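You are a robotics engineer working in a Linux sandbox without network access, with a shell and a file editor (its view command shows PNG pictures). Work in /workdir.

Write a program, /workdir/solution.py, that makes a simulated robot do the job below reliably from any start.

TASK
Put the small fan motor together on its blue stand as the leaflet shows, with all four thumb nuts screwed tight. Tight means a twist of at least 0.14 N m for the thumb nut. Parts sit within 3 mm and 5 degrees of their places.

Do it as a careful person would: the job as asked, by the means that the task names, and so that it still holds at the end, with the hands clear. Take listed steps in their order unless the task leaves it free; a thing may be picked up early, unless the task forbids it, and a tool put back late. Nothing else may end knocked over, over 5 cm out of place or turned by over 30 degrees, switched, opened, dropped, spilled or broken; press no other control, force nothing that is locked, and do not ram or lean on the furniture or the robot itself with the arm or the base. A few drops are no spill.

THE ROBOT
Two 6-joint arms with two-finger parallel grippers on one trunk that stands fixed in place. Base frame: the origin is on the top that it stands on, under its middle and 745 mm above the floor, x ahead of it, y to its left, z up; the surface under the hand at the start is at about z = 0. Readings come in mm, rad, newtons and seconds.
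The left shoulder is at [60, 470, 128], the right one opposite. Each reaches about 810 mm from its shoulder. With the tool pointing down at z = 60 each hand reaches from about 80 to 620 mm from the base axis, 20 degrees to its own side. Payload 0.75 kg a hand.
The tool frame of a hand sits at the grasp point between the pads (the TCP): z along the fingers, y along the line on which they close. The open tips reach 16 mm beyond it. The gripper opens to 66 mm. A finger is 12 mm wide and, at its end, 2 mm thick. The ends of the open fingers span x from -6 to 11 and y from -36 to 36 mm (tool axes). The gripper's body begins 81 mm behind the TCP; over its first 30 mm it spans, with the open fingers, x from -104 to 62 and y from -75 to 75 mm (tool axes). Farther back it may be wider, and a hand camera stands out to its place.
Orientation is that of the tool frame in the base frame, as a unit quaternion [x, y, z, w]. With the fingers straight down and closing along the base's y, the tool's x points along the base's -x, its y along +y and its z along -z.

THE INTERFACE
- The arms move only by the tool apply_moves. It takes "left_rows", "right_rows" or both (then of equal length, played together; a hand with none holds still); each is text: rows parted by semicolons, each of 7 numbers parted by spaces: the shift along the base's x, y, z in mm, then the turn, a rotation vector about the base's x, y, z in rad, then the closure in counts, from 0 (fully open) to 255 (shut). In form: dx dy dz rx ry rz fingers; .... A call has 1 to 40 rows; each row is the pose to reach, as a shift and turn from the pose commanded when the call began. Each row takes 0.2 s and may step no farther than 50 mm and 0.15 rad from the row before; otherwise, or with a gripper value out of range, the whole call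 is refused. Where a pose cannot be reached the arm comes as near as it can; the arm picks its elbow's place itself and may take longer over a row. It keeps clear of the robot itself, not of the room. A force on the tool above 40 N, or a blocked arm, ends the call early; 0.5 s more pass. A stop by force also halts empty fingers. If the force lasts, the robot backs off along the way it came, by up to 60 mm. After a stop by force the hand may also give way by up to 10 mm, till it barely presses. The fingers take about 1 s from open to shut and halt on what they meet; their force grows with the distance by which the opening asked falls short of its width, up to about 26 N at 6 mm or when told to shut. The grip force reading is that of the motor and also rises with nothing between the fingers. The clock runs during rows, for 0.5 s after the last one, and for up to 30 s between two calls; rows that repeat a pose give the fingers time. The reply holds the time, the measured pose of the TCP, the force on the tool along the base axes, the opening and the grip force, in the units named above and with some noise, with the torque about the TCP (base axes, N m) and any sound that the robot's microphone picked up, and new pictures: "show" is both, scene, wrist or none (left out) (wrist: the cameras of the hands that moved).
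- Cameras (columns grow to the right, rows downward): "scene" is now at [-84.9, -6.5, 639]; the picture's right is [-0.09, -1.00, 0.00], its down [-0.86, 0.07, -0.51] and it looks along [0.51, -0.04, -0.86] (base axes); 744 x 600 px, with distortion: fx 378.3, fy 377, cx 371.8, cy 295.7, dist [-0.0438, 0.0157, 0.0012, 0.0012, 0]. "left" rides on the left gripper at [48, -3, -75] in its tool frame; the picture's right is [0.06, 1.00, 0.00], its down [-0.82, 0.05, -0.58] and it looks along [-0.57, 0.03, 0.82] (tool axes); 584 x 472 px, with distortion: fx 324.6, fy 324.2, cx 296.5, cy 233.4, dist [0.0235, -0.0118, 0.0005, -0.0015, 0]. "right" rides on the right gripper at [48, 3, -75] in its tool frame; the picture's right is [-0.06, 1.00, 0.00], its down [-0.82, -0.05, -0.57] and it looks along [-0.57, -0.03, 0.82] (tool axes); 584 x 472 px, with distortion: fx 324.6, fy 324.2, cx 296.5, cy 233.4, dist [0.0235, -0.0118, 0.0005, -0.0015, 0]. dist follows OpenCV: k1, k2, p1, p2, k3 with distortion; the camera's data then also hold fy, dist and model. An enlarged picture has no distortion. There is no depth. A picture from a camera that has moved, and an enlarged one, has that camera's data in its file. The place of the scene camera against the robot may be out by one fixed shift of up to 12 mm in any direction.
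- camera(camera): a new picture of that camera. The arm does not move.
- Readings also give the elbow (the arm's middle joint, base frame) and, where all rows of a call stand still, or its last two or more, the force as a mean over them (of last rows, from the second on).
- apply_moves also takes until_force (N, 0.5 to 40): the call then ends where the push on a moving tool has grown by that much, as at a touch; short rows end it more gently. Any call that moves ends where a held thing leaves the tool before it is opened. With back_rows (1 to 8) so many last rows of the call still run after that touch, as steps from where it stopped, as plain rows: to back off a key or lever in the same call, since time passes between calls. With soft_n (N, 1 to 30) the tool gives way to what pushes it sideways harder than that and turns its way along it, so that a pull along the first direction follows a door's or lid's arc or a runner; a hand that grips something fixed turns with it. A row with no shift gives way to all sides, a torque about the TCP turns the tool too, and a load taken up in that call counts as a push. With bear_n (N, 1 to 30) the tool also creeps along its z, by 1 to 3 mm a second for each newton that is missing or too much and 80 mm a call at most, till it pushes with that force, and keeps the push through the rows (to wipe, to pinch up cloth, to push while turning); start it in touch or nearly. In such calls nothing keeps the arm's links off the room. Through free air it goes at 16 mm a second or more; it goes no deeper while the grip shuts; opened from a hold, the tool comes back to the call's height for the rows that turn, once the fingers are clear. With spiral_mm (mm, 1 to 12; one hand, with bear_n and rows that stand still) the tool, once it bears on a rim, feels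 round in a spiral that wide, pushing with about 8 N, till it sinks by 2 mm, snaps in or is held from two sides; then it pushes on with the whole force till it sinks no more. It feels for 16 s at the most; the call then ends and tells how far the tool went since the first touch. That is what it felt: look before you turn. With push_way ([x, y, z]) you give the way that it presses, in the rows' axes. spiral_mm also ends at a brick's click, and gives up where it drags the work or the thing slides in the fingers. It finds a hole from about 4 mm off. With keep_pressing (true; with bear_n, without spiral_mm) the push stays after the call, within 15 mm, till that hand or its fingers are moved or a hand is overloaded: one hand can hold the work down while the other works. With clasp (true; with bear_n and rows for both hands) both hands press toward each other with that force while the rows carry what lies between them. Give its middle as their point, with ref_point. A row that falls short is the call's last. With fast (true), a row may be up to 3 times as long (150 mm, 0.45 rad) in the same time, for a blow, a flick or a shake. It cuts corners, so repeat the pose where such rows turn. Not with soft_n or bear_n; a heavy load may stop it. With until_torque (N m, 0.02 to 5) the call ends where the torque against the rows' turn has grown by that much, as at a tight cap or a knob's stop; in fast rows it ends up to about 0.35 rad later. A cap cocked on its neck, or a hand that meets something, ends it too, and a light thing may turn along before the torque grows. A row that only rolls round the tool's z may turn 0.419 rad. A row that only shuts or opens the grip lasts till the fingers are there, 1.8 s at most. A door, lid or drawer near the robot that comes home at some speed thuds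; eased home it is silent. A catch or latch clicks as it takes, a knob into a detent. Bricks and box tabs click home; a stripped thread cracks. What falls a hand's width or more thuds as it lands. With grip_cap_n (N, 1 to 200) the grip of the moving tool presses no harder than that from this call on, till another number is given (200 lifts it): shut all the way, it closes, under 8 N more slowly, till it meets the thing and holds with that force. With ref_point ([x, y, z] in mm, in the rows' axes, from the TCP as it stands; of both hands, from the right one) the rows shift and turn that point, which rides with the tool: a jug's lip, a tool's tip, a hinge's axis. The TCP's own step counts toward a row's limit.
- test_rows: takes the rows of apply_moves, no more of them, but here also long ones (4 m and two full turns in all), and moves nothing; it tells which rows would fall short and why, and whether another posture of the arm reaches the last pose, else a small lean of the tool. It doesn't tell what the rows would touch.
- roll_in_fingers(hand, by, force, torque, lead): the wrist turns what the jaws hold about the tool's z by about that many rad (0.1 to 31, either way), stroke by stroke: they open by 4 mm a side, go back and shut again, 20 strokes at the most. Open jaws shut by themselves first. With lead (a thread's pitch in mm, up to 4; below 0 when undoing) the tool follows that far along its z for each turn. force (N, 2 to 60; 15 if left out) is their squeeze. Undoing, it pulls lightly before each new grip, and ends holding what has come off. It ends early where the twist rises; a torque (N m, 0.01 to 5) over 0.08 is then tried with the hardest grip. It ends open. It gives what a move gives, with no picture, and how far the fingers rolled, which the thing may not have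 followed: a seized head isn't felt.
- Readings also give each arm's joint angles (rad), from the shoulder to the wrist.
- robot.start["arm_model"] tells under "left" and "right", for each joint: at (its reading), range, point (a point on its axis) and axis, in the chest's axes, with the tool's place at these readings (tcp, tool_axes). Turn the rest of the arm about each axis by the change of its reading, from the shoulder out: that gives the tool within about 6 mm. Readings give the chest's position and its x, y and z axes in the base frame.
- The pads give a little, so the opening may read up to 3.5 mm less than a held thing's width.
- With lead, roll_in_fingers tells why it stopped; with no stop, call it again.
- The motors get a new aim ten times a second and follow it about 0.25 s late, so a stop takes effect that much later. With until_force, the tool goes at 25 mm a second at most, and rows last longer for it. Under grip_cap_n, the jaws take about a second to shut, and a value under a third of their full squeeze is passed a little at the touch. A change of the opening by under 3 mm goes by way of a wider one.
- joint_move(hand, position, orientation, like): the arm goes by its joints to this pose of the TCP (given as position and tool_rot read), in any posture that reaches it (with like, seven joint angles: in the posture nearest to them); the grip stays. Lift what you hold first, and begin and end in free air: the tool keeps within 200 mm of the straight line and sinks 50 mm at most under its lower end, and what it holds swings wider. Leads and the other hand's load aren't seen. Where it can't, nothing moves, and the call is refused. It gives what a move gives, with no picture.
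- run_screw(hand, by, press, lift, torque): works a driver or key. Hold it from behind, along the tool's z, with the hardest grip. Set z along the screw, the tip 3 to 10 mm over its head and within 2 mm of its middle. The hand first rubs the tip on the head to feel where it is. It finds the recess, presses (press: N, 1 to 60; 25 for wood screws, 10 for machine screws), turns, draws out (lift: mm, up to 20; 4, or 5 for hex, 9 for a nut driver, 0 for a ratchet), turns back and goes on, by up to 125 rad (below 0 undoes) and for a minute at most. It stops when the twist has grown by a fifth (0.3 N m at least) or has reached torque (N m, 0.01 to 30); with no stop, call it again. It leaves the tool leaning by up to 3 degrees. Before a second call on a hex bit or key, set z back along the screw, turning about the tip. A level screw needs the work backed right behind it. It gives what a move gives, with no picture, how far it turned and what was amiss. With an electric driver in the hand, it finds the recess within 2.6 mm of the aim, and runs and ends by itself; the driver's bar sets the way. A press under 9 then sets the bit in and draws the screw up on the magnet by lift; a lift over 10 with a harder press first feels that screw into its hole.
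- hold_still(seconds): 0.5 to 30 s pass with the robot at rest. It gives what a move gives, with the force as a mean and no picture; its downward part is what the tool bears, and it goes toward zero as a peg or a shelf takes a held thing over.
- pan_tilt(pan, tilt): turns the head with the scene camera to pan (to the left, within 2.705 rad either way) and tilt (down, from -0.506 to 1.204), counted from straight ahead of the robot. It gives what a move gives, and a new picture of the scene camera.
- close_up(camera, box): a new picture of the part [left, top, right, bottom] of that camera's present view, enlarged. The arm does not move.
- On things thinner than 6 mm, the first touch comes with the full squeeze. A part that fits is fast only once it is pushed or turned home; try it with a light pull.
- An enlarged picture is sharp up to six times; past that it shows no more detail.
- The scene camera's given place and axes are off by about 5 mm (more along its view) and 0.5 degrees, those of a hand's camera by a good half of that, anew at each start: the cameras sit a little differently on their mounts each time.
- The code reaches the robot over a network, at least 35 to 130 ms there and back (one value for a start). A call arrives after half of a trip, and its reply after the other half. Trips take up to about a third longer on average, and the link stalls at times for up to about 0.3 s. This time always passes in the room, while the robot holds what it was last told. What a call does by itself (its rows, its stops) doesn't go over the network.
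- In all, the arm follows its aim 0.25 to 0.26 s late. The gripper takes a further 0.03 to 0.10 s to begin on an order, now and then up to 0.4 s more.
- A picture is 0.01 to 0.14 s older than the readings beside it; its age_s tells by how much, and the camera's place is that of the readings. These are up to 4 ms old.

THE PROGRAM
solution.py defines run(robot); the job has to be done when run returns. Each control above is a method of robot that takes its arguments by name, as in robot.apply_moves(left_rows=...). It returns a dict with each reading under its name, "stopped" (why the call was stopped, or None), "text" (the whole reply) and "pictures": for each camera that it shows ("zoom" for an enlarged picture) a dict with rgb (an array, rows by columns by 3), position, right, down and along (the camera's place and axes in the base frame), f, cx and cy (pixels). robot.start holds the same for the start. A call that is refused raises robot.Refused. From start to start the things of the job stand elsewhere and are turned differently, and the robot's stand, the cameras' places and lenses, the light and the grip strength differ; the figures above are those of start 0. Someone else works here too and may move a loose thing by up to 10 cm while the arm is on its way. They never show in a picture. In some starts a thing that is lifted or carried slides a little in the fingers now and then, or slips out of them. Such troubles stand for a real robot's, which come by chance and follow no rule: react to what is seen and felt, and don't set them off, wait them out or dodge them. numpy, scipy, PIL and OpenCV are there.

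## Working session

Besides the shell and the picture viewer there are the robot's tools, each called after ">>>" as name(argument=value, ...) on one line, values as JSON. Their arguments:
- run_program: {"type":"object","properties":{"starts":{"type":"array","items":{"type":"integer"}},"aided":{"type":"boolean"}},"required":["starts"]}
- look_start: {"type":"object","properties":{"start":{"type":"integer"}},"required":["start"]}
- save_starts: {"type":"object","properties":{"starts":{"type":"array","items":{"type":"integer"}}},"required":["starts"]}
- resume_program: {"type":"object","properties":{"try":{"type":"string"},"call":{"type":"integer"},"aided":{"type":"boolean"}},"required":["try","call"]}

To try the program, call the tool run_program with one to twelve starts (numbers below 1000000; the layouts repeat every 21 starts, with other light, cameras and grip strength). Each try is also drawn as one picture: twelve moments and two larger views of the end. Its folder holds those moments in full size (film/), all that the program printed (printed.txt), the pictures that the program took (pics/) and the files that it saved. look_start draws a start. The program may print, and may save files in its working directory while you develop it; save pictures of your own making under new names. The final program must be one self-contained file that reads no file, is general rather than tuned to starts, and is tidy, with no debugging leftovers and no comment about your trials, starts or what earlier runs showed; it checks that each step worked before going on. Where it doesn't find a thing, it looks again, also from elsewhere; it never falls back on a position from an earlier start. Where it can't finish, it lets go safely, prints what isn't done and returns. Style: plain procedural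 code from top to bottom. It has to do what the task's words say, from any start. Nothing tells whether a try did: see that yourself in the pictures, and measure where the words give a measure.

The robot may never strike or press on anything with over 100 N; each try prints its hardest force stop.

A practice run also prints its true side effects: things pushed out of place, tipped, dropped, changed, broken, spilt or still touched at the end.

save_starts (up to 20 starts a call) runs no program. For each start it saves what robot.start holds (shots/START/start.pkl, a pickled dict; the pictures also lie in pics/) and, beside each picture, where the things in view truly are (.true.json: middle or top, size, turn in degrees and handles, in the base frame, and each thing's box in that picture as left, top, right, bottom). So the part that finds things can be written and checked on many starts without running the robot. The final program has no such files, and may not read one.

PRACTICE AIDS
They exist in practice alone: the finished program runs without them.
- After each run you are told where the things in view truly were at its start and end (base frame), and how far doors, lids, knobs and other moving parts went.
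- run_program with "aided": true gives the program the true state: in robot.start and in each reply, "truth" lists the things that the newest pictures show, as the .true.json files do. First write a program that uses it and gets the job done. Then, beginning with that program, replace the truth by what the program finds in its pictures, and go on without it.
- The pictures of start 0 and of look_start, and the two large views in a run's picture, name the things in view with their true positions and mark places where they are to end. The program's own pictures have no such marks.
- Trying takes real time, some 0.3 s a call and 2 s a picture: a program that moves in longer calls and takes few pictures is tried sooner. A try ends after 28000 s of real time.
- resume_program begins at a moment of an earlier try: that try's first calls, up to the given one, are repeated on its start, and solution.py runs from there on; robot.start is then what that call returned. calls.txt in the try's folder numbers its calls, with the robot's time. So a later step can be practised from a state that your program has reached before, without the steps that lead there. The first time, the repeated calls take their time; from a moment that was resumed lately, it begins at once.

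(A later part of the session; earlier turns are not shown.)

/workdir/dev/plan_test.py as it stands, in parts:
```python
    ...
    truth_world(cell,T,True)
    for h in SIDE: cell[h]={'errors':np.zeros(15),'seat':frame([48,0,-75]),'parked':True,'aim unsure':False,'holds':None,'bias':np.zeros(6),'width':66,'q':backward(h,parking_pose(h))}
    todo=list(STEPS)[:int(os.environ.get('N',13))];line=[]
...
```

>>> run_program(starts=[0,3,11], aided=true)

```text
start 0: the program ran to its end; ended at 1389 s after 949 calls; force stops 0; side effects: none; picture: runs/024_start0/film.png
truly, at the start (base frame, mm): bronze bush middle [421.0, 113.0, 16.0], turned 125.0 degrees; felt oil ring middle [482.0, 20.0, 14.0], turned -1.0 degrees; bronze bush middle [459.0, 61.0, 16.0], turned 116.0 degrees; felt oil ring middle [261.0, 268.0, 14.0], turned -3.0 degrees; copper wound stator middle [278.0, 175.0, 26.0], turned 3.0 degrees; rotor middle [178.0, -207.0, 59.0], turned 99.0 degrees; shaft spacer middle [452.0, 359.0, 5.0], turned 79.0 degrees; end bell middle [101.0, 72.0, 9.0], turned 11.0 degrees; round vented cover middle [479.0, -285.0, 19.0], turned -72.0 degrees; thumb nut middle [275.0, 90.0, 20.0], turned 87.0 degrees; thumb nut middle [489.0, -110.0, 20.0], turned 100.0 degrees; thumb nut middle [292.0, -235.0, 20.0], turned -117.0 degrees; thumb nut middle [446.0, -29.0, 20.0], turned 162.0 degrees; motor stand middle [353.0, 20.0, 68.0], turned -90.0 degrees; motor parts board middle [363.0, 20.0, 13.0], turned -90.0 degrees; motor leaflet middle [621.0, 17.0, 133.0], turned -93.0 degrees
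truly, at the end (base frame, mm): bronze bush middle [325.0, 71.0, 116.0], turned -127.0 degrees; felt oil ring middle [317.0, 72.0, 60.0], turned 24.0 degrees; bronze bush middle [317.0, 72.0, 59.0], turned 142.0 degrees; felt oil ring middle [326.0, 71.0, 117.0], turned 28.0 degrees; copper wound stator middle [320.0, 71.0, 85.0], turned 83.0 degrees; rotor middle [324.0, 71.0, 111.0], turned 176.0 degrees; shaft spacer middle [323.0, 72.0, 100.0], turned 98.0 degrees; end bell middle [323.0, 71.0, 104.0], turned 83.0 degrees; round vented cover middle [326.0, 71.0, 126.0], turned 82.0 degrees; thumb nut middle [259.0, 104.0, 18.0], turned 64.0 degrees; thumb nut middle [368.0, -3.0, 20.0], turned -87.0 degrees; thumb nut middle [349.0, 44.0, 135.0], turned 148.0 degrees; thumb nut middle [335.0, -16.0, 18.0], turned 38.0 degrees; yellow t-shirt middle [311.0, 558.0, 32.0], its own corners (two of the hem, then the upper outer ends) [[290.0, 615.0, 1.0], [337.0, 565.0, 1.0], [301.0, 452.0, 4.0], [275.0, 530.0, 1.0]], the middle of its top edge [278.0, 543.0, 59.0], 18% lying open; motor stand middle [319.0, 72.0, 76.0], turned -7.0 degrees; green shorts middle [600.0, 515.0, 31.0], its own corners (two of the hem, then the upper outer ends) [[638.0, 484.0, 1.0], [675.0, 581.0, 2.0], [484.0, 580.0, 2.0], [559.0, 461.0, 2.0]], the middle of its top edge [500.0, 428.0, 1.0], 22% lying open

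start 3: the program ran to its end; ended at 1427 s after 1063 calls; force stops 0; side effects: none; picture: runs/024_start3/film.png
truly, at the start (base frame, mm): bronze bush middle [169.0, 96.0, 7.0], turned -70.0 degrees; felt oil ring middle [169.0, 155.0, 5.0], turned -114.0 degrees; bronze bush middle [141.0, 18.0, 7.0], turned -38.0 degrees; felt oil ring middle [441.0, -84.0, 14.0], turned 45.0 degrees; copper wound stator middle [421.0, 250.0, 26.0], turned 68.0 degrees; rotor middle [268.0, 102.0, 68.0], turned 98.0 degrees; shaft spacer middle [287.0, 355.0, 5.0], turned 65.0 degrees; end bell middle [509.0, 282.0, 14.0], turned 167.0 degrees; round vented cover middle [403.0, -210.0, 22.0], turned -179.0 degrees; thumb nut middle [261.0, -267.0, 20.0], turned -146.0 degrees; thumb nut middle [383.0, -130.0, 20.0], turned -62.0 degrees; thumb nut middle [483.0, 92.0, 20.0], turned -160.0 degrees; thumb nut middle [360.0, -81.0, 20.0], turned 46.0 degrees; motor stand middle [353.0, 20.0, 68.0], turned -90.0 degrees; motor parts board middle [363.0, 20.0, 13.0], turned -90.0 degrees; motor leaflet middle [616.0, 3.0, 133.0], turned -91.0 degrees
truly, at the end (base frame, mm): felt oil ring middle [311.0, 69.0, 110.0], turned 86.0 degrees; copper wound stator middle [311.0, 69.0, 77.0], turned 87.0 degrees; rotor middle [311.0, 69.0, 103.0], turned -171.0 degrees; shaft spacer middle [311.0, 68.0, 92.0], turned 72.0 degrees; end bell middle [311.0, 69.0, 96.0], turned 177.0 degrees; round vented cover middle [311.0, 69.0, 118.0], turned -93.0 degrees; thumb nut middle [334.0, 43.0, 135.0], turned 147.0 degrees; thumb nut middle [407.0, -149.0, 20.0], turned 145.0 degrees; thumb nut middle [286.0, 46.0, 130.0], turned 33.0 degrees; thumb nut middle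 [264.0, -130.0, 20.0], turned 152.0 degrees; yellow t-shirt middle [311.0, 558.0, 32.0], its own corners (two of the hem, then the upper outer ends) [[290.0, 615.0, 1.0], [337.0, 565.0, 1.0], [301.0, 452.0, 4.0], [275.0, 530.0, 1.0]], the middle of its top edge [278.0, 543.0, 59.0], 18% lying open; green shorts middle [600.0, 515.0, 31.0], its own corners (two of the hem, then the upper outer ends) [[638.0, 484.0, 1.0], [675.0, 581.0, 2.0], [484.0, 580.0, 2.0], [559.0, 461.0, 2.0]], the middle of its top edge [500.0, 428.0, 1.0], 22% lying open

start 11: the program ran to its end; ended at 1223 s after 892 calls; force stops 0; side effects: none; picture: runs/024_start11/film.png
truly, at the start (base frame, mm): bronze bush middle [179.0, 163.0, 7.0], turned 151.0 degrees; felt oil ring middle [255.0, 190.0, 14.0], turned -166.0 degrees; bronze bush middle [233.0, 238.0, 16.0], turned 6.0 degrees; felt oil ring middle [246.0, -58.0, 14.0], turned 10.0 degrees; copper wound stator middle [419.0, 307.0, 26.0], turned -92.0 degrees; rotor middle [231.0, 49.0, 68.0], turned -4.0 degrees; shaft spacer middle [399.0, 199.0, 14.0], turned 28.0 degrees; end bell middle [242.0, 389.0, 9.0], turned -83.0 degrees; round vented cover middle [424.0, -308.0, 19.0], turned 93.0 degrees; thumb nut middle [310.0, -272.0, 20.0], turned -158.0 degrees; thumb nut middle [459.0, 91.0, 20.0], turned 153.0 degrees; thumb nut middle [285.0, -229.0, 20.0], turned -30.0 degrees; thumb nut middle [176.0, -33.0, 11.0], turned 75.0 degrees; motor stand middle [353.0, 20.0, 68.0], turned -90.0 degrees; motor parts board middle [363.0, 20.0, 13.0], turned -90.0 degrees; motor leaflet middle [631.0, -15.0, 133.0], turned -89.0 degrees
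truly, at the end (base frame, mm): felt oil ring middle [370.0, 54.0, 110.0], turned -152.0 degrees; copper wound stator middle [370.0, 54.0, 77.0], turned -135.0 degrees; rotor middle [370.0, 54.0, 103.0], turned 32.0 degrees; shaft spacer middle [370.0, 54.0, 92.0], turned 39.0 degrees; end bell middle [370.0, 54.0, 96.0], turned -135.0 degrees; round vented cover middle [370.0, 54.0, 118.0], turned -134.0 degrees; thumb nut middle [331.0, -3.0, 20.0], turned 42.0 degrees; thumb nut middle [459.0, 91.0, 20.0], turned 153.0 degrees; thumb nut middle [285.0, -229.0, 20.0], turned -30.0 degrees; thumb nut middle [336.0, 54.0, 130.0], turned -95.0 degrees; yellow t-shirt middle [311.0, 558.0, 32.0], its own corners (two of the hem, then the upper outer ends) [[290.0, 615.0, 1.0], [337.0, 565.0, 1.0], [301.0, 452.0, 4.0], [275.0, 530.0, 1.0]], the middle of its top edge [278.0, 543.0, 59.0], 18% lying open
```

```bash
cd /workdir && for s in 0 3 11; do echo == $s; grep -E "CHECK|ENTER|LOWERED|TIGHT|TROUBLE|PLAN|SOUND|Not done" runs/024_start$s/printed.txt | grep -v EMPTY | cut -c1-150 | sed -e "s/'hand': //; s/'tilt'://; s/'width'://; s/'direct'://"; done
```

```text
== 0
  66.9 PLAN bush {'left',  35,  32,  np.True_} turn 285 cost 27
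 100.6 ENTER bush 38 try 0 depth 3.7 [ 0.9  0.3 34.3] [ 0.6 -0. ] F [-2.8, 4.6, 5.6]
 100.6 LOWERED bush left 0.3 stuck 0 [ 0.9  0.3 34.3] [ 0.6 -0. ] F [-2.8, 4.6, 5.6]
 113.9 CHECK bush 0.66 [-0.  -0.2 -0.1] lean 0.6 lacking 2
 125.6 PLAN ring {'left',  41,  44,  np.True_} turn 285 cost 38
 158.9 ENTER ring 48 try 0 depth 6.4 [-0.1  0.5 41.6] [ 0.5 -0.3] F [-3.7, 2.9, 0.0]
 160.8 LOWERED ring left 1.1 stuck 0 [-0.7  0.7 39.1] [ 1.2 -0.4] F [-3.6, 4.3, 5.9]
 174.0 CHECK ring 0.75 [-0.1  0.2 -1.5] lean 0.4 lacking 2
 182.9 PLAN stator {'left',  10,  66,  np.True_} turn 270 cost 4
 221.8 ENTER stator 111 try 0 depth 7.6 [ -0.1   0.2 103.4] [ 0.9 -0.6] F [-2.8, 3.5, -3.4]
 228.4 LOWERED stator left 0.0 stuck 0 [ 0.2  0.5 51. ] [0.1 0.1] F [0.4, 0.7, 4.9]
 238.6 CHECK stator 0.80 [-0.   0.2 -0.4] lean 0.3 lacking 1
 247.9 PLAN rotor {'right',  20,  40,  np.True_} turn 60 cost 0
 298.6 ENTER rotor 54 try 0 depth 7.6 [-0.5 -0.8 46.4] [0.4 0.3] F [-0.9, -2.7, -1.5]
 301.4 LOWERED rotor left -0.4 stuck 0 [ 1.2  1.5 34.1] [-1.  -1.1] F [-1.2, -1.0, 8.5]
 310.8 CHECK rotor 0.72 [0.  0.1 1.2] lean 0.7 lacking 1
 318.9 PLAN spacer {'left',  20,  32,  np.True_} turn 15 cost 6
 363.6 ENTER spacer 152 try 0 depth 5.0 [  0.1  -0.9 147. ] [0. 0.] F [0.0, 0.1, 0.9]
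 371.3 LOWERED spacer left -2.3 stuck 0 [-0.3  1.  82.2] [ 0.2 -0.9] F [-0.4, 1.4, -0.2]
 381.9 CHECK spacer 0.64 [ 0.  -0.2 -0.2] lean 0.3 lacking 1
 391.6 PLAN bell {'left',  10,  66,  np.True_} turn 270 cost 4
 421.1 ENTER bell 142 try 0 depth 7.7 [  0.3   0.2 134.3] [ 0.6 -0.7] F [-3.7, 4.1, -1.7]
 440.6 ENTER bell 118 try 0 depth 6.4 [  0.4  -0.1 111.6] [-0.  -0.8] F [-1.2, 3.1, -1.2]
 445.8 LOWERED bell left 0.2 stuck 0 [ 0.5 -0.3 78.2] [ 0.1 -0.2] F [-2.6, 2.4, 7.7]
 456.5 CHECK bell 0.88 [ 0.1 -0.   0.7] lean 0.0 lacking 1
 466.8 PLAN bush {'left',  20,  32,  np.True_} turn 270 cost 5
 508.3 ENTER bush 152 try 0 depth 5.7 [ -0.5  -1.1 146.3] [ 0.2 -0. ] F [-0.8, 1.2, 0.7]
 521.8 ENTER bush 96 try 0 depth 4.0 [ 0.1 -0.4 92. ] [0.2 0.1] F [-3.8, 4.5, 7.4]
 521.8 LOWERED bush left 0.9 stuck 0 [-0.4  0.4 92.9] [0.2 0.1] F [-3.8, 4.5, 7.4]
 532.1 CHECK bush 0.52 [-0.   0.1 -0.1] lean 0.3 lacking 1
 541.0 PLAN ring {'left',  20,  44,  np.True_} turn 0 cost 5
 572.4 ENTER ring 152 try 0 depth 6.6 [ -0.1   0.  145.4] [ 0.3 -0.2] F [-2.0, 3.9, -1.1]
 581.4 ENTER ring 106 try 0 depth 7.2 [-0.   0.8 98.8] [ 0.  -0.5] F [-0.2, 2.1, 0.8]
 583.2 LOWERED ring left -1.3 stuck 0 [-0.3  1.  94.7] [ 0.6 -1.1] F [-2.1, 3.2, 4.0]
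 593.5 CHECK ring 0.73 [-0.   0.3 -0.8] lean 0.5 lacking 1
 602.7 PLAN cover {'right',  20,  46,  np.True_} turn 330 cost 2
 635.0 ENTER cover 140 try 0 depth 5.3 [  0.6   0.5 134.7] [0.2 0.3] F [0.5, -0.8, 1.0]
 640.7 ENTER cover 110 try 0 depth 7.4 [ -0.7  -0.6 102.6] [0.1 0.5] F [-0.7, -2.8, -0.1]
 642.5 LOWERED cover left 0.6 stuck 0 [-0.3 -0.2 96.6] [0.1 0. ] F [-4.0, -5.5, 4.8]
 652.9 CHECK cover 0.71 [0.  0.1 0.3] lean 0.3 lacking 1
 661.4 PLAN nut {'right',  0,  38,  np.True_} turn 45 cost 6
 698.8 ENTER nut 118 try 0 depth 2.5 [-23.5 -23.9 115.5] [0.1 0.4] F [0.2, 0.0, 7.9]
 827.0 TROUBLE the nut is not on its stud do_step>put_on>screw>see_nut
 838.8 CHECK nut 0.03 [ 0.  -0.   5.2] lean 0.0 lacking 4
 848.9 PLAN nut {'right',  0,  38,  np.True_} turn 90 cost 9
 884.3 ENTER nut 118 try 0 depth 8.5 [-24.3 -23.9 109.5] [0.4 0.6] F [-2.9, -4.3, -1.6]
 898.7 ENTER nut 118 try 1 depth 11.0 [-23.9 -23.3 107. ] [0.5 0.9] F [-0.6, -0.8, 1.2]
 921.5 ENTER nut 118 try 2 depth 7.8 [-22.6 -24.2 110.2] [0.  0.5] F [-3.2, -5.3, -1.5]
 927.7 ENTER nut 118 try 3 depth 6.6 [-25.  -22.7 111.4] [-1.1 -0.6] F [0.3, 0.2, 0.7]
 942.3 ENTER nut 118 try 4 depth 7.7 [-24.7 -23.2 110.3] [0.3 0.6] F [-1.3, -2.5, -0.3]
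 953.9 ENTER nut 118 try 5 depth 7.4 [-24.  -25.7 110.6] [-0.2  0.3] F [2.1, 3.2, 0.8]
 968.4 ENTER nut 118 try 6 depth 5.6 [-21.8 -23.3 112.4] [0.1 0.1] F [-1.7, -1.0, -0.5]
 991.1 ENTER nut 118 try 7 depth 9.1 [-24.  -21.7 108.9] [0.3 0.3] F [-1.4, -1.2, 0.0]
1002.8 ENTER nut 118 try 8 depth 9.3 [-25.9 -22.6 108.7] [1.2 0.5] F [1.2, 2.9, 1.1]
1031.2 ENTER nut 118 try 9 depth 8.0 [-26.  -24.3 110. ] [0.6 1. ] F [-3.8, -6.0, -1.6]
1051.4 ENTER nut 118 try 10 depth 6.1 [-23.5 -25.7 111.9] [0.5 0.9] F [0.0, 0.8, 0.7]
1060.3 ENTER nut 118 try 11 depth 9.1 [-22.1 -24.9 108.9] [-0.4  0.9] F [1.9, 3.4, 1.5]
1060.3 TROUBLE the nut doesn't go on do_step>put_on>enter
1089.2 CHECK nut 0.03 [ 0.  -0.   5.1] lean 0.0 lacking 4
1099.6 PLAN nut {'right',  0,  38,  np.True_} turn 60 cost 6
1138.7 ENTER nut 118 try 0 depth 5.6 [-23.9 -24.6 112.4] [0.3 0.6] F [-0.9, -1.9, 0.4]
1158.7 ENTER nut 118 try 1 depth 5.9 [-24.3 -23.6 112.1] [0.1 0.8] F [-0.1, -0.3, 1.2]
1176.4 ENTER nut 118 try 2 depth 9.6 [-22.7 -24.  108.4] [0.4 0.9] F [-4.4, -6.1, -2.7]
1185.2 ENTER nut 118 try 3 depth 7.8 [-24.2 -22.7 110.2] [0.3 0.7] F [-3.2, -6.6, -1.9]
1196.7 ENTER nut 118 try 4 depth 7.0 [-25.4 -24.3 111. ] [0.8 0.9] F [-3.0, -5.3, -2.1]
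1208.3 ENTER nut 118 try 5 depth 8.9 [-24.  -25.3 109.1] [0.4 1.1] F [-0.3, -2.2, 0.2]
1220.2 ENTER nut 118 try 6 depth 11.2 [-22.1 -23.1 106.8] [0.4 1. ] F [-3.6, -6.7, -2.2]
1237.3 ENTER nut 118 try 7 depth 2.0 [-23.9 -20.9 116. ] [-1.1 -1.1] F [5.7, 8.4, 1.6]
1242.9 SOUND heard: thud
1246.3 TROUBLE the nut is not on its stud do_step>put_on>screw>see_nut
1258.0 CHECK nut 0.03 [ 0.  -0.   5.1] lean 0.0 lacking 4
1268.9 PLAN nut {'right',  0,  38,  np.True_} turn 15 cost 14
1351.0 ENTER nut 118 try 0 depth 8.5 [-23.3 -23.7 109.5] [0.3 0.8] F [-0.6, -0.5, 0.8]
1365.5 ENTER nut 118 try 1 depth 3.8 [-24.2 -24.8 114.2] [0.4 0.6] F [-4.3, -5.7, -2.2]
1371.1 SOUND heard: thud
1374.5 TROUBLE the nut is not on its stud do_step>put_on>screw>see_nut
1386.5 CHECK nut 0.00 [-320.2   -0.1 -119. ] lean 0.0 lacking 4
Not done: nut, nut, nut, nut
== 3
  66.1 PLAN bush {'right',  35,  32,  np.True_} turn 105 cost 22
  98.4 ENTER bush 38 try 0 depth -0.9 [ 0.7  1.8 38.9] [-0.4 -0.3] F [-3.1, -5.3, 10.8]
 122.3 ENTER bush 38 try 1 depth -0.8 [ 1.9  2.6 38.8] [-0.4 -0.6] F [-2.6, -5.7, 9.6]
 135.0 ENTER bush 38 try 2 depth -1.1 [ 2.2  1.8 39.1] [-1.5 -0.1] F [-3.3, -4.8, 10.8]
 147.7 ENTER bush 38 try 3 depth -1.3 [ 2.3  4.  39.3] [-0.5 -0.3] F [-4.7, -10.0, 9.9]
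 160.4 ENTER bush 38 try 4 depth 0.0 [-0.8 -0.2 38. ] [0.5 0.3] F [-4.9, -7.7, 10.3]
 165.8 ENTER bush 38 try 5 depth 3.0 [-0.7 -0.9 35. ] [-0.1  0.3] F [-1.4, -3.3, 4.5]
 165.8 LOWERED bush left 1.0 stuck 0 [-0.7 -0.9 35. ] [-0.1  0.3] F [-1.4, -3.3, 4.5]
 176.9 CHECK bush 0.69 [-0.   0.   0.4] lean 0.2 lacking 2
 185.8 PLAN ring {'left',  41,  44,  np.True_} turn 75 cost 39
 230.1 ENTER ring 48 try 0 depth 5.7 [-0.6 -0.  42.3] [ 0.6 -0.6] F [-3.3, 2.8, 0.5]
 231.8 LOWERED ring left -0.5 stuck 0 [-0.9  0.  37.5] [ 0.9 -0.8] F [-0.4, -0.2, 4.6]
 245.0 CHECK ring 0.52 [-0.   0.2 -0.6] lean 0.5 lacking 2
 253.3 PLAN stator {'left',  10,  66,  np.True_} turn 270 cost 3
 294.8 ENTER stator 111 try 0 depth 5.7 [  0.1  -0.1 105.3] [ 0.2 -0.3] F [-1.7, 0.7, -2.2]
 316.2 LOWERED stator left -0.1 stuck 4 [-0.4 -0.8 50.9] [0.1 0.4] F [-1.5, 4.2, 14.6]
 326.6 CHECK stator 0.77 [ 0.1 -0.2  0.4] lean 0.4 lacking 1
 335.2 PLAN rotor {'left',  20,  40,  np.True_} turn 300 cost 0
 395.1 ENTER rotor 54 try 0 depth 3.2 [ 0.3 -0.3 50.8] [-0.5  0.1] F [-0.7, 0.2, -1.5]
 402.1 LOWERED rotor left -1.0 stuck 1 [-0.7  0.9 33.5] [ 0.3 -0.5] F [-1.3, 1.7, -1.2]
 410.7 CHECK rotor 0.71 [-0.  -0.1  1.7] lean 0.8 lacking 1
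 419.0 PLAN spacer {'left',  20,  32,  np.True_} turn 30 cost 7
 450.6 ENTER spacer 152 try 0 depth 8.4 [ -0.9   0.  143.6] [ 0.3 -0.9] F [-1.6, 2.9, -0.5]
 458.1 LOWERED spacer left -4.8 stuck 0 [-1.5  0.6 79.7] [ 0.5 -0.7] F [0.5, 0.8, 0.6]
 469.0 CHECK spacer 0.57 [-0.   0.2 -0.1] lean 0.3 lacking 1
 478.2 PLAN bell {'left',  10,  66,  np.True_} turn 270 cost 5
 516.8 ENTER bell 142 try 0 depth 5.8 [  0.4  -0.5 136.2] [ 0.1 -0.7] F [0.6, -0.5, 1.4]
 522.3 ENTER bell 118 try 0 depth 7.4 [ -0.    0.5 110.6] [ 0.7 -0.6] F [-2.8, 1.9, -1.0]
 526.4 LOWERED bell left 0.5 stuck 0 [-0.4 -0.8 78.5] [0.1 0.2] F [-1.4, 2.6, 10.0]
 537.1 CHECK bell 0.90 [ 0.   0.3 -0. ] lean 0.2 lacking 1
 548.6 PLAN bush {'left',  20,  32,  np.True_} turn 255 cost 5
 583.4 ENTER bush 152 try 0 depth 6.9 [  0.9  -0.  145.1] [ 0.2 -1. ] F [-1.6, 2.7, -0.4]
 595.0 ENTER bush 96 try 0 depth 3.4 [-0.   0.2 92.6] [-0.1  0.2] F [-1.9, 2.9, 4.6]
 595.0 LOWERED bush left 0.9 stuck 0 [-0.2  0.4 92.9] [-0.1  0.2] F [-1.9, 2.9, 4.6]
 605.2 CHECK bush 0.50 [-0.   0.1 -0.3] lean 0.3 lacking 1
 615.1 PLAN ring {'right',  20,  44,  np.True_} turn 90 cost 6
 649.0 ENTER ring 152 try 0 depth 7.9 [ -0.2   0.9 144.1] [0.5 0.6] F [-1.1, -2.1, 0.6]
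 657.7 ENTER ring 106 try 0 depth 10.1 [-0.6 -0.6 95.9] [0.4 1.1] F [-1.8, -3.7, -1.3]
 657.7 LOWERED ring left 0.2 stuck 0 [-0.8 -0.8 96.2] [0.4 1.1] F [-1.8, -3.7, -1.3]
 668.3 CHECK ring 0.60 [-0.  -0.3 -1. ] lean 0.6 lacking 1
 677.3 PLAN cover {'right',  20,  46,  np.True_} turn 60 cost 2
 719.1 ENTER cover 140 try 0 depth 6.2 [ -0.7   0.2 133.8] [0.4 0.7] F [-0.4, -3.2, 0.0]
 724.6 ENTER cover 110 try 0 depth 4.4 [ -0.2   0.5 105.6] [0.1 0.2] F [0.1, 0.3, 1.3]
 727.3 LOWERED cover left 0.7 stuck 0 [ 0.4  0.7 96.7] [-0.1  0.1] F [-2.7, -5.7, 11.2]
 737.6 CHECK cover 0.72 [0.1 0.4 0.6] lean 0.5 lacking 1
 746.5 PLAN nut {'left',  0,  38,  np.True_} turn 300 cost 5
 810.2 ENTER nut 118 try 0 depth 2.0 [-24.   23.5 116. ] [ 0.  -0.6] F [-2.6, 3.9, 5.5]
1034.6 TROUBLE a nut doesn't get tight do_step>put_on>screw
1044.0 CHECK nut 0.61 [-0.1  0.  -1.1] lean 0.1 lacking 4
1083.8 TIGHT (-24.0, 24.0)
1093.7 CHECK nut 0.59 [-0.  -0.  -1.1] lean 0.1 lacking 4
1100.8 PLAN nut {'right',  0,  38,  np.True_} turn 45 cost 6
1119.7 TROUBLE stopped in row 8 (right hand): the held thing left the tool; the commanded pose is now the measured one do_step>put_on>travel>follow>pl
1135.2 PLAN nut {'right',  0,  38,  np.True_} turn 45 cost 6
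1177.8 ENTER nut 118 try 0 depth 1.5 [-24.  -24.4 116.5] [0.7 0.5] F [-2.5, -4.8, 5.5]
1186.7 TROUBLE the nut is not on its stud do_step>put_on>screw>see_nut
1198.6 CHECK nut 0.00 [-317.    11.5 -119. ] lean 0.0 lacking 3
1209.0 PLAN nut {'right',  0,  38,  np.True_} turn 315 cost 12
1252.4 ENTER nut 118 try 0 depth 6.8 [-24.2 -23.7 111.2] [0.2 0.5] F [0.0, 0.2, 0.9]
1272.5 ENTER nut 118 try 1 depth 7.3 [-24.4 -24.  110.7] [1.  0.6] F [-4.4, -5.2, -2.8]
1281.2 ENTER nut 118 try 2 depth 9.9 [-23.5 -24.3 108.1] [-0.  1.] F [-2.3, -4.5, -1.0]
1290.1 ENTER nut 118 try 3 depth 7.9 [-23.6 -22.4 110.1] [0.6 0.1] F [-1.0, -1.0, -0.2]
1304.5 ENTER nut 118 try 4 depth 8.0 [-25.4 -23.4 110. ] [0.8 0.7] F [-2.2, -3.4, -0.6]
1316.1 ENTER nut 118 try 5 depth 6.5 [-24.3 -24.4 111.5] [0.4 0.6] F [-0.7, -1.7, -0.5]
1333.2 ENTER nut 118 try 6 depth 5.3 [-21.9 -22.  112.7] [-0.2  0.1] F [0.7, -0.2, 0.5]
1344.8 ENTER nut 118 try 7 depth 5.5 [-23.7 -21.2 112.5] [-0.  -0.3] F [0.8, 1.2, 1.3]
1356.3 ENTER nut 118 try 8 depth 8.3 [-26.1 -22.8 109.7] [1.  0.3] F [-2.8, -4.4, -2.2]
1367.7 ENTER nut 118 try 9 depth 9.4 [-26.7 -25.5 108.6] [0.8 1.5] F [-2.4, -4.5, -1.0]
1382.0 ENTER nut 118 try 10 depth 7.3 [-23.8 -26.6 110.7] [0.3 1.1] F [0.7, 0.2, 0.8]
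1396.5 ENTER nut 118 try 11 depth 8.3 [-22.3 -25.3 109.7] [-0.   1.4] F [-2.0, -1.9, -0.4]
1396.5 TROUBLE the nut doesn't go on do_step>put_on>enter
1425.0 CHECK nut 0.00 [-317.    11.5 -119. ] lean 0.0 lacking 3
Not done: nut, nut, nut
== 11
  65.7 PLAN bush {'right',  35,  32,  np.True_} turn 60 cost 21
 116.3 ENTER bush 38 try 0 depth 0.7 [ 0.3  0.3 37.3] [ 0.  -0.1] F [-4.1, -7.0, 9.4]
 128.8 ENTER bush 38 try 1 depth 0.6 [ 0.8  1.1 37.4] [-0.4  0.6] F [-4.8, -8.8, 9.5]
 138.6 ENTER bush 38 try 2 depth 0.8 [ 0.8  0.5 37.2] [-0.9  0. ] F [-3.4, -5.1, 11.0]
 151.2 ENTER bush 38 try 3 depth -0.2 [ 1.8  3.7 38.2] [-0.  -0.6] F [-1.8, -3.9, 8.8]
 169.2 ENTER bush 38 try 4 depth 1.2 [-0.   0.  36.8] [0.2 0.3] F [-4.5, -7.3, 10.4]
 180.0 ENTER bush 38 try 5 depth 3.4 [-0.7 -0.8 34.6] [-0.7  0.6] F [-1.4, -3.0, 4.7]
 180.0 LOWERED bush left 0.8 stuck 0 [-0.9 -1.  34.8] [-0.7  0.6] F [-1.4, -3.0, 4.7]
 191.1 CHECK bush 0.68 [ 0.  -0.1  0.3] lean 0.4 lacking 2
 201.7 PLAN ring {'left',  41,  44,  np.True_} turn 0 cost 38
 253.9 ENTER ring 48 try 0 depth 6.7 [-1.   0.8 41.3] [ 0.9 -0.3] F [-2.0, 1.3, 1.8]
 268.7 LOWERED ring left 2.3 stuck 4 [ 0.2 -0.7 40.2] [1.9 0.3] F [-3.0, 4.7, 16.4]
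 281.8 CHECK ring 0.67 [ 0.  -0.1  0.4] lean 0.2 lacking 2
 289.4 PLAN stator {'left',  10,  66,  np.True_} turn 0 cost 3
 323.6 ENTER stator 111 try 0 depth 8.1 [  0.5   0.1 102.9] [ 0.3 -0.5] F [-3.3, 4.7, -4.6]
 330.0 LOWERED stator left 0.5 stuck 0 [-0.3 -0.  51.5] [0.2 0.1] F [-3.1, 5.1, 6.2]
 340.5 CHECK stator 0.79 [ 0.   0.2 -0.3] lean 0.2 lacking 1
 350.4 PLAN rotor {'right',  20,  40,  np.True_} turn 60 cost 0
 397.2 ENTER rotor 54 try 0 depth 5.6 [-0.5 -0.6 48.4] [0.3 0.4] F [-2.0, -3.3, -2.8]
 400.1 LOWERED rotor left -0.5 stuck 0 [ 0.3  0.1 34. ] [-0.2  0. ] F [1.9, 1.4, 5.3]
 409.3 CHECK rotor 0.72 [-0.   0.  -0.1] lean 0.1 lacking 1
 416.9 PLAN spacer {'left',  20,  32,  np.True_} turn 345 cost 6
 444.9 ENTER spacer 152 try 0 depth 9.0 [ -1.1   0.3 143. ] [ 0.5 -0.7] F [-2.5, 2.9, -1.0]
 451.6 LOWERED spacer left -2.9 stuck 0 [-0.8  0.9 81.6] [ 0.5 -0.4] F [0.1, -1.4, 1.5]
 461.9 CHECK spacer 0.58 [ 0.  -0.3 -0.2] lean 0.3 lacking 1
 469.7 PLAN bell {'left',  10,  66,  np.True_} turn 0 cost 4
 504.7 ENTER bell 142 try 0 depth 5.8 [  0.3  -0.2 136.2] [ 0.4 -0.4] F [-0.4, 0.0, 0.5]
 510.0 ENTER bell 118 try 0 depth 7.3 [ -0.6   0.4 110.7] [ 0.3 -0.7] F [-1.8, 1.6, -0.8]
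 515.0 LOWERED bell left 0.8 stuck 0 [-0.3  0.4 78.8] [-0.1  0.1] F [-2.2, 3.3, 4.2]
 525.4 CHECK bell 0.88 [0.  0.2 0.3] lean 0.1 lacking 1
 534.6 PLAN bush {'left',  20,  32,  np.True_} turn 345 cost 6
 573.2 ENTER bush 152 try 0 depth 6.9 [  1.3  -0.3 145.1] [ 0.  -0.7] F [-2.2, 4.4, -1.3]
 582.0 ENTER bush 96 try 0 depth 3.2 [ 0.4 -0.5 92.8] [-0.1  0. ] F [-3.6, 4.9, 5.1]
 582.0 LOWERED bush left 0.9 stuck 0 [ 0.4 -0.4 92.9] [-0.1 -0. ] F [-3.6, 4.9, 5.1]
 591.8 CHECK bush 0.51 [-0.   0.1 -0.1] lean 0.3 lacking 1
 600.9 PLAN ring {'left',  20,  44,  np.True_} turn 345 cost 4
 633.3 ENTER ring 152 try 0 depth 7.2 [ -0.6  -0.3 144.8] [ 0.6 -0.2] F [-2.0, 2.5, -0.5]
 642.0 ENTER ring 106 try 0 depth 2.5 [ -0.2  -0.8 103.5] [-0.5  0.2] F [-0.5, 1.4, 3.6]
 643.8 LOWERED ring left -1.0 stuck 0 [-0.  -0.9 95. ] [-0.  -0.5] F [-2.4, 2.1, 4.8]
 654.0 CHECK ring 0.59 [-0.  -0.4 -1. ] lean 0.5 lacking 1
 662.0 PLAN cover {'right',  20,  46,  np.True_} turn 330 cost 2
 697.8 ENTER cover 140 try 0 depth 6.4 [ -0.1   0.1 133.6] [0.1 0.7] F [-0.4, -0.9, 1.1]
 708.9 ENTER cover 110 try 0 depth 5.6 [ -0.3   0.5 104.4] [ 0.7 -0.4] F [-1.6, -1.4, -0.2]
 711.6 LOWERED cover left 0.6 stuck 0 [-0.5  0.3 96.6] [ 0.4 -0.1] F [-1.9, -4.9, 6.4]
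 721.7 CHECK cover 0.69 [0.1 0.1 0.5] lean 0.5 lacking 1
 730.8 PLAN nut {'left',  0,  38,  np.True_} turn 285 cost 3
 733.0 TROUBLE the nut has moved do_step>pick>reach_round>see_lying
 746.5 PLAN nut {'left',  0,  38,  np.True_} turn 285 cost 3
 780.7 ENTER nut 118 try 0 depth 2.6 [-24.2  23.7 115.4] [ 0.  -0.4] F [-4.8, 5.8, 2.2]
 894.0 TROUBLE the nut is not on its stud do_step>put_on>screw>see_nut
 900.6 CHECK nut 0.09 [-0.   0.  -0.7] lean 0.1 lacking 4
 910.1 PLAN nut {'right',  0,  38,  np.True_} turn 75 cost 6
 944.0 ENTER nut 118 try 0 depth 10.1 [-24.  -24.1 107.9] [0.4 0.9] F [0.1, 0.0, 0.7]
 958.0 ENTER nut 118 try 1 depth 10.1 [-24.1 -24.3 107.9] [0.8 1.1] F [-0.4, 0.6, 0.7]
 977.6 ENTER nut 118 try 2 depth 8.3 [-22.3 -23.5 109.7] [-0.2  0.4] F [0.3, 0.6, 2.4]
 994.4 ENTER nut 118 try 3 depth 7.0 [-23.4 -21.7 111. ] [0.4 0. ] F [-1.6, -3.5, -0.6]
1014.1 ENTER nut 118 try 4 depth 8.0 [-25.5 -24.4 110. ] [0.8 0.8] F [-2.3, -3.5, -1.8]
1025.5 ENTER nut 118 try 5 depth 7.9 [-24.6 -25.5 110.1] [0.7 1.4] F [-4.4, -7.2, -2.3]
1037.0 ENTER nut 118 try 6 depth 10.1 [-21.8 -22.8 107.9] [-0.1  0.5] F [-3.1, -6.3, -2.6]
1048.4 ENTER nut 118 try 7 depth 10.0 [-24.4 -22.3 108. ] [0.8 0.6] F [-3.0, -6.5, -3.0]
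1059.7 ENTER nut 118 try 8 depth 8.3 [-25.4 -21.9 109.7] [0.7 0.3] F [0.7, 2.4, 1.1]
1076.4 ENTER nut 118 try 9 depth 12.5 [-25.9 -25.6 105.5] [1.5 1.4] F [-4.3, -6.9, -2.8]
1090.7 ENTER nut 118 try 10 depth 10.3 [-24.8 -27.2 107.7] [0.8 1.7] F [-1.3, -1.3, 0.1]
1099.3 ENTER nut 118 try 11 depth 8.4 [-20.9 -23.9 109.6] [-0.2  1. ] F [-0.1, -2.7, -0.6]
1099.3 TROUBLE the nut doesn't go on do_step>put_on>enter
1126.1 CHECK nut 0.05 [-0.   0.  -0.4] lean 0.1 lacking 4
1135.6 PLAN nut {'right',  0,  38,  np.True_} turn 60 cost 6
1172.5 ENTER nut 118 try 0 depth 9.4 [-23.7 -23.3 108.6] [0.2 0.5] F [-0.6, 0.0, 0.4]
1192.1 ENTER nut 118 try 1 depth 9.2 [-23.8 -23.7 108.8] [0.7 0.6] F [-1.7, -1.9, 0.6]
1200.6 ENTER nut 118 try 2 depth 4.5 [-21.7 -22.8 113.5] [-0.3  0.1] F [1.0, 1.8, 1.2]
1206.0 SOUND heard: thud
1209.4 TROUBLE the nut is not on its stud do_step>put_on>screw>see_nut
1221.4 CHECK nut 0.05 [-0.   0.  -0.4] lean 0.0 lacking 4
Not done: nut, nut, nut, nut
```

```bash
cd /workdir && awk '$1>=780 && $1<=945' runs/024_start11/printed.txt | cut -c1-170 | grep -v -E "^ *[0-9.]+ travel"
```

```text
 780.7 ENTER nut 118 try 0 depth 2.6 [-24.2  23.7 115.4] [ 0.  -0.4] F [-4.8, 5.8, 2.2]
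 789.5 nut 0.59 [-0.  -1.7] z 115.9 in hand [ 1.  -0.4  7.2]
 799.5 steady 1 [-0.5 -0.2] [-2.4  0.1 -0.3]
 804.5   run 2.8 twist 0.034 0.01 18.7
 810.0 nut 0.56 [ 0.4 -1.9] z 115.4 in hand [0.4 0.4 9.7]
 817.2 steady 0 [-0.3 -0.2] [-2.3  0.3  0. ]
 822.2   run 2.8 twist 0.019 -0.03 18.3
 827.8 nut 0.54 [ 0.4 -1.8] z 115.0 in hand [ 0.4  0.8 10.7]
 830.8 steady 1 [-0.3 -0.2] [-2.4  0.1  0. ]
 835.3   run 2.8 twist 0.036 0.05 19.3
 840.7 nut 0.54 [ 0.2 -2.1] z 114.5 in hand [-0.1 -0.1 10.7]
 840.7 steady 0 [-0.1  0.6] [-2.4  0.1 -0. ]
 843.5   run -2.0 twist 0.038 0.05 18.8
 844.5   run -1.2 twist 0.010 0.06 19.0
 845.5   run -0.4 twist 0.029 0.02 18.9
 846.4   run 0.4 twist 0.019 0.03 18.7
 847.4   run 1.2 twist 0.024 0.02 18.7
 848.3   run 2.0 twist 0.040 0.04 18.8
 849.4   run 2.8 twist 0.026 0.05 18.7
 854.8 nut 0.55 [ 0.2 -2. ] z 113.7 in hand [ 0.1 -1.2 10. ]
 858.5 steady 0 [ 0.2 -0. ] [-2.6  0.  -0. ]
 861.2   run -2.0 twist 0.034 0.02 19.0
 862.2   run -1.2 twist 0.030 0.05 19.0
 863.3   run -0.4 twist 0.065 0.03 18.7
 864.2   run 0.4 twist 0.038 0.0 18.6
 865.1   run 1.2 twist 0.058 0.01 18.6
 866.3   run 2.0 twist -0.016 0.04 18.7
 867.3   run 2.8 twist 0.021 0.0 18.6
 872.7 nut 0.52 [ 0.5 -2.3] z 112.8 in hand [ 0.4 -1.2  9.4]
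 882.0 steady 2 [-0.6 -0.6] [-2.8  0.2  0.1]
 884.1   run -2.0 twist 0.059 0.02 19.0
 885.1   run -1.2 twist 0.046 0.04 19.1
 886.1   run -0.4 twist 0.082 0.04 19.0
 887.0   run 0.4 twist 0.024 0.02 18.9
 888.0   run 1.2 twist 0.090 0.08 18.9
 888.9   run 2.0 twist 0.191 0.13 19.4
 894.0 nut 0.17 [ 1.2 -0.9] z 113.7 in hand [-0.8  1.9  6.6]
 894.0 TROUBLE the nut is not on its stud do_step>put_on>screw>see_nut
 900.6 STAND 0.24 [16.9 34.2 -0. ] -1.8
 900.6 CHECK nut 0.09 [-0.   0.  -0.7] lean 0.1 lacking 4
 900.6 shaft 0.13 [ -1.2  -3.3 152. ]
 900.6 SURVEY fitted 9 cpu 108 hol(436,-117)52 nut(307,-269)67 nut(283,-226)63 nut?(458,94)64 lacking ['nut']
 910.1 inspect nut 0.69 [ 307.4 -268.7   19. ] [ 1.  -1.4  2.6] lean 0
 910.1 PLAN nut {'hand': 'right', 'tilt': 0, 'width': 38, 'direct': np.True_} turn 75 cost 6
 913.3 lying nut 0.71 [ 0.9  0.7 -0.4] [-0.  0.  0.]
 919.2 poise short 1.7 drag 0.78 bias [-0.9 -1.  -1.1  0.6  1.   2.3] q [ 0.6  0.   2.1  0.1  1.  -0.6]
 919.2 lying nut 0.70 [-0.  -0.1  0.1] [-0.  0.  0.]
 919.2 steady 0 [ 0.3 -0.3] [-0.1  0.2 -0.3]
 921.2 lying nut 0.66 [ 0.1 -0.  -0.1] [-0. -0.  0.]
 921.2 at grasp [ 0.4 -0.6  0.3] depth -0.3
 922.8 shut 18.8 21.9
 924.4 held nut w 18.8 0.70 0.68 0.65 0.64 [ 0.   0.3 -0.1] [ 0.  0. -0.]
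 924.4 place right (-24.0, -24.0) 135 cost 6.0
 931.9 held nut w 18.8 0.69 0.68 0.64 0.64 [-0.1  0.   0.1] [ 0.  0. -0.]
 938.5 poise short -3.0 drag 0.63 bias [-0.7  2.7 -7.2  0.6  6.8  0.7] q [ 1.   0.7  0.7  0.1  1.7 -2.6]
 938.5 motor 0.11 [ 1.8  5.2 -0.8] [-0.   0.  -0.1]
 938.5 held nut w 18.8 0.68 0.67 0.64 0.64 [ 0.  -0.  -0.1] [0. 0. 0.]
 942.2 steady 1 [-0.1 -0.2] [-0.1  0.1 -0.1]
 944.0 ENTER nut 118 try 0 depth 10.1 [-24.  -24.1 107.9] [0.4 0.9] F [0.1, 0.0, 0.7]
```

View /workdir/runs/024_start11/film.png

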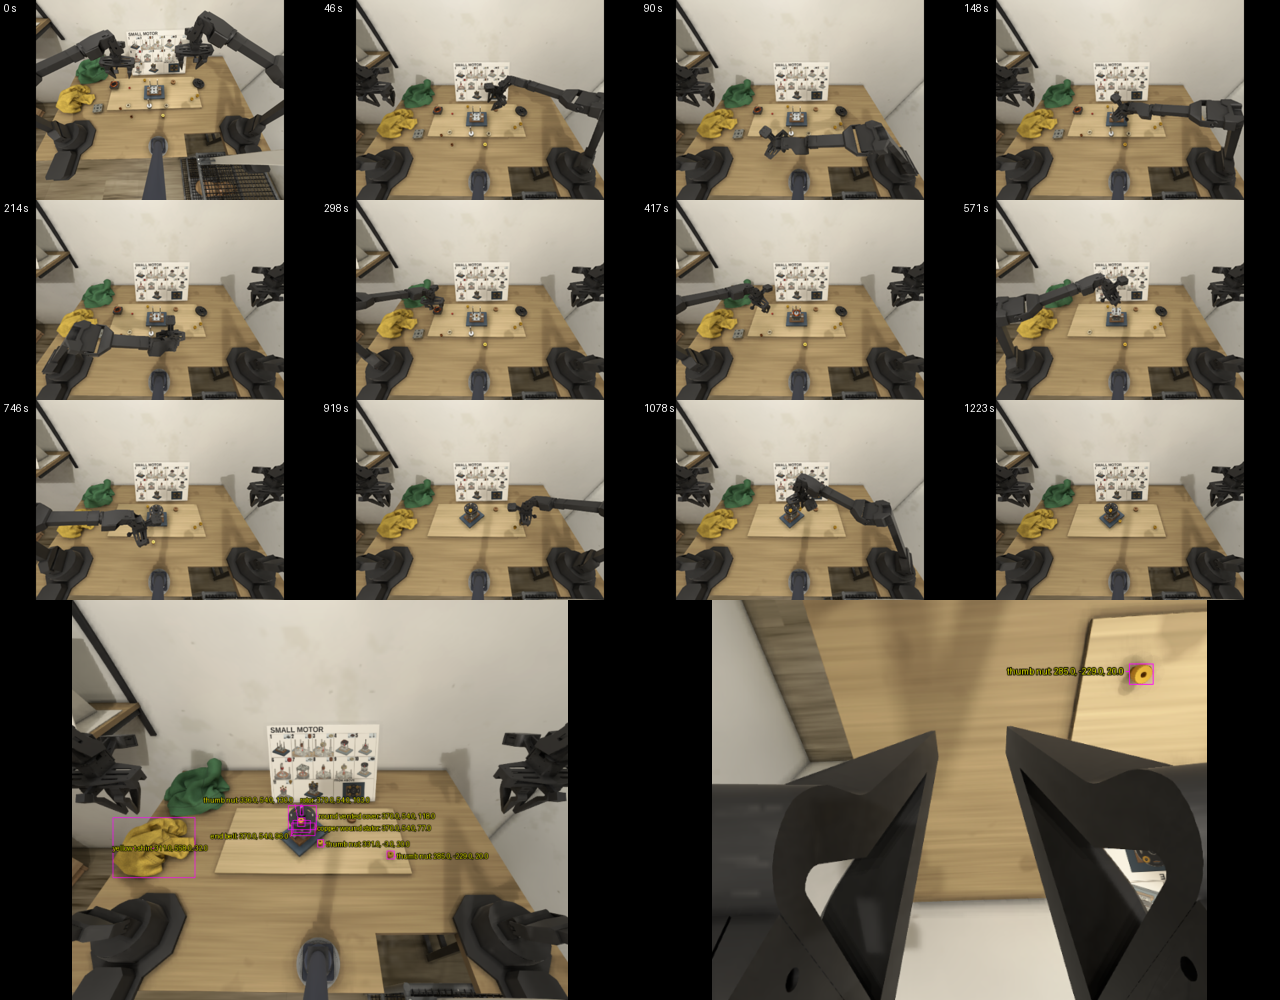

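```bash
cd /workdir && cat > dev/nutlog.py <<'E'
import sys,re
f,a,b=sys.argv[1],float(sys.argv[2]),float(sys.argv[3])
out='';last=None
for l in open(f+'/printed.txt'):
    w=l.split()
    try:t=float(w[0])
    except: continue
    if not a<=t<=b or w[1] in('travel','steady','lying','poise','held','SURVEY','inspect','shaft','place','at','shut'): continue
    if w[1] in('run','tighten'):
        out+=(' |' if last==w[1] else '\n   '+w[1])+' %d/%d/%s'%(float(w[4])*1000,float(w[5])*1000,w[6][1:])
    else: out+='\n'+l.strip()[:120]
    last=w[1]
print(out)
E
python3 dev/nutlog.py runs/024_start0 690 850; python3 dev/nutlog.py runs/024_start3 800 1200
```

```text
693.2 motor 0.58 [-0.3 -0.5  0.5] [ 0.1 -0.   0.2]
698.8 ENTER nut 118 try 0 depth 2.5 [-23.5 -23.9 115.5] [0.1 0.4] F [0.2, 0.0, 7.9]
708.4 nut 0.59 [1.5 1.1] z 116.0 in hand [1.9 0.4 5.6]
   run 19/10/8.4
725.2 nut 0.60 [1.6 1.1] z 116.0 in hand [0.1 1.7 7.2]
   run 32/0/8.4
752.5 nut 0.61 [1.7 1.3] z 115.3 in hand [-0.1 -0.8 10.6]
   run 64/10/8.4
766.2 nut 0.57 [1.5 1.4] z 115.1 in hand [-0.5 -1.3 10.9]
   run 60/0/8.8 | 52/10/8.8 | 46/50/8.8 | 51/10/8.7 | 27/-20/8.7 | 79/10/8.7 | 70/30/8.8
783.5 nut 0.59 [1.9 1.4] z 114.1 in hand [ 0.8  1.1 10.2]
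   run 63/-40/8.5 | 37/40/8.5 | 61/0/8.5 | 31/10/8.5 | 27/10/8.5 | 64/60/8.5 | 14/40/8.5
801.1 nut 0.61 [1.5 1.4] z 113.3 in hand [ 0.6  0.  13.2]
   run 32/30/8.7 | 40/-30/8.8 | 76/30/9.0 | 54/-20/9.0 | 51/-10/9.0 | 50/30/9.0 | 131/90/9.0
827.0 nut 0.11 [0.4 1. ] z 113.1 in hand [-0.8 -1.5  7.9]
827.0 TROUBLE the nut is not on its stud do_step>put_on>screw>see_nut
838.8 STAND 0.14 [-10.6  38.   -0. ] -7.0
838.8 CHECK nut 0.03 [ 0.  -0.   5.2] lean 0.0 lacking 4
848.9 PLAN nut {'hand': 'right', 'tilt': 0, 'width': 38, 'direct': np.True_} turn 90 cost 9

810.2 ENTER nut 118 try 0 depth 2.0 [-24.   23.5 116. ] [ 0.  -0.6] F [-2.6, 3.9, 5.5]
819.2 nut 0.55 [ 0.4 -1.8] z 116.1 in hand [0.5 0.4 3.1]
   run 54/50/8.5
836.3 nut 0.58 [ 0.3 -1.1] z 115.3 in hand [-1.8 -0.5  9. ]
   run 18/0/8.6
859.0 nut 0.53 [ 0.6 -1.9] z 115.4 in hand [0.3 0.6 9.2]
   run -24/10/8.9
876.3 nut 0.49 [ 0.7 -2.1] z 115.1 in hand [-0.3  0.3  9.2]
   run 3/0/8.5 | 24/20/8.5 | 28/0/8.5 | 58/-10/8.4 | 28/50/8.5 | 1/10/8.5 | 21/10/8.5
897.6 nut 0.53 [ 0.5 -2.1] z 114.4 in hand [ 0.2  0.6 10.2]
   run 16/40/8.6 | 13/10/8.9 | 33/10/8.4 | 22/20/8.6 | 47/10/8.6 | 5/0/8.5 | 13/10/8.4
912.0 nut 0.49 [ 0.5 -2.3] z 113.8 in hand [ 0.5 -0.8 10.2]
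   run 22/20/8.9 | 10/40/9.0 | 33/30/9.0 | 10/20/8.9 | 106/80/8.9
923.0 nut 0.57 [ 0.5 -2.3] z 113.4 in hand [ 1.3 -0.3  9. ]
   tighten 68/60/8.7 | 29/60/8.3 | 93/130/8.4 | 111/120/8.3 | 91/120/8.3 | 138/110/8.3 | 118/150/8.3 | 152/150/8.3 | 135/200/8.3 | 149/170/8.3 | 146/150/8.3 | 149/180/8.3 | 131/230/8.3 | 192/180/8.3 | 210/210/8.4
942.9 nut 0.55 [ 0.4 -2.5] z 113.1 in hand [-0.3 -0.  11.4]
   tighten 162/190/8.3 | 189/190/8.4 | 159/190/8.4 | 190/210/8.4 | 221/260/8.4
951.0 nut 0.53 [ 0.6 -2.4] z 112.9 in hand [0.9 1.  9.1]
   tighten 49/100/8.4 | 146/150/8.4 | 189/200/8.3 | 216/210/8.4
965.5 nut 0.54 [ 0.6 -1.8] z 112.5 in hand [ 1.  -0.5 11.2]
   tighten 36/60/8.5 | 80/90/8.4 | 97/190/8.3 | 200/220/8.3
973.0 nut 0.57 [ 0.3 -2. ] z 112.2 in hand [ 0.7  1.1 11. ]
   tighten 44/80/8.4 | 81/120/8.4 | 128/140/8.3 | 132/190/8.3 | 180/210/8.4 | 234/220/8.4
988.6 nut 0.59 [ 0.4 -1.8] z 112.3 in hand [0.1 0.6 7.9]
   tighten 39/60/8.6 | 32/80/8.6 | 48/70/8.3 | 139/160/8.2 | 154/210/8.3 | 203/220/8.3
1008.1 nut 0.57 [ 0.6 -2.4] z 112.7 in hand [ 0.4  0.2 10.2]
   tighten 38/60/8.5 | 18/30/8.9 | 46/110/8.5 | 130/140/8.4 | 136/210/8.4 | 183/250/8.5 | 244/220/8.5
1024.2 nut 0.56 [ 0.7 -2.1] z 112.8 in hand [ 0.4 -0.3  8.7]
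   tighten 99/70/8.8 | 67/50/8.7 | 48/50/8.4 | 96/130/8.2 | 109/170/8.1 | 189/190/8.1 | 203/260/8.2
1034.6 TROUBLE a nut doesn't get tight do_step>put_on>screw
1044.0 STAND 0.66 [ 0.7 -0.1  0. ] -0.3
1044.0 CHECK nut 0.61 [-0.1  0.  -1.1] lean 0.1 lacking 4
1065.8 nut 0.56 [-0.9 -0.1] z 110.8 in hand [ 0.3  1.6 12.3]
   run 148/160/8.4
1074.6 nut 0.62 [-0.7 -0.7] z 111.6 in hand [-0.3 -1.9 11. ]
   tighten 172/220/8.9 | 209/190/8.9
1083.8 TIGHT (-24.0, 24.0)
1093.7 STAND 0.65 [ 0. -0.  0.] -0.3
1093.7 CHECK nut 0.59 [-0.  -0.  -1.1] lean 0.1 lacking 4
1100.8 PLAN nut {'hand': 'right', 'tilt': 0, 'width': 38, 'direct': np.True_} turn 45 cost 6
1119.7 TROUBLE stopped in row 8 (right hand): the held thing left the tool; the commanded pose is now the measured one d
1127.9 STAND 0.61 [-0.1  0.   0. ] -0.2
1135.2 PLAN nut {'hand': 'right', 'tilt': 0, 'width': 38, 'direct': np.True_} turn 45 cost 6
1163.8 motor 0.57 [-0.8 -0.5 -0.1] [ 0.3 -0.2 -0.5]
1177.8 ENTER nut 118 try 0 depth 1.5 [-24.  -24.4 116.5] [0.7 0.5] F [-2.5, -4.8, 5.5]
1186.7 nut 0.13 [-4.4 -0.9] z 115.8 in hand [-2.6 -2.3  4.5]
1186.7 TROUBLE the nut is not on its stud do_step>put_on>screw>see_nut
1198.6 STAND 0.13 [-26.2  37.7   0. ] -1.2
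1198.6 CHECK nut 0.00 [-317.    11.5 -119. ] lean 0.0 lacking 3
```

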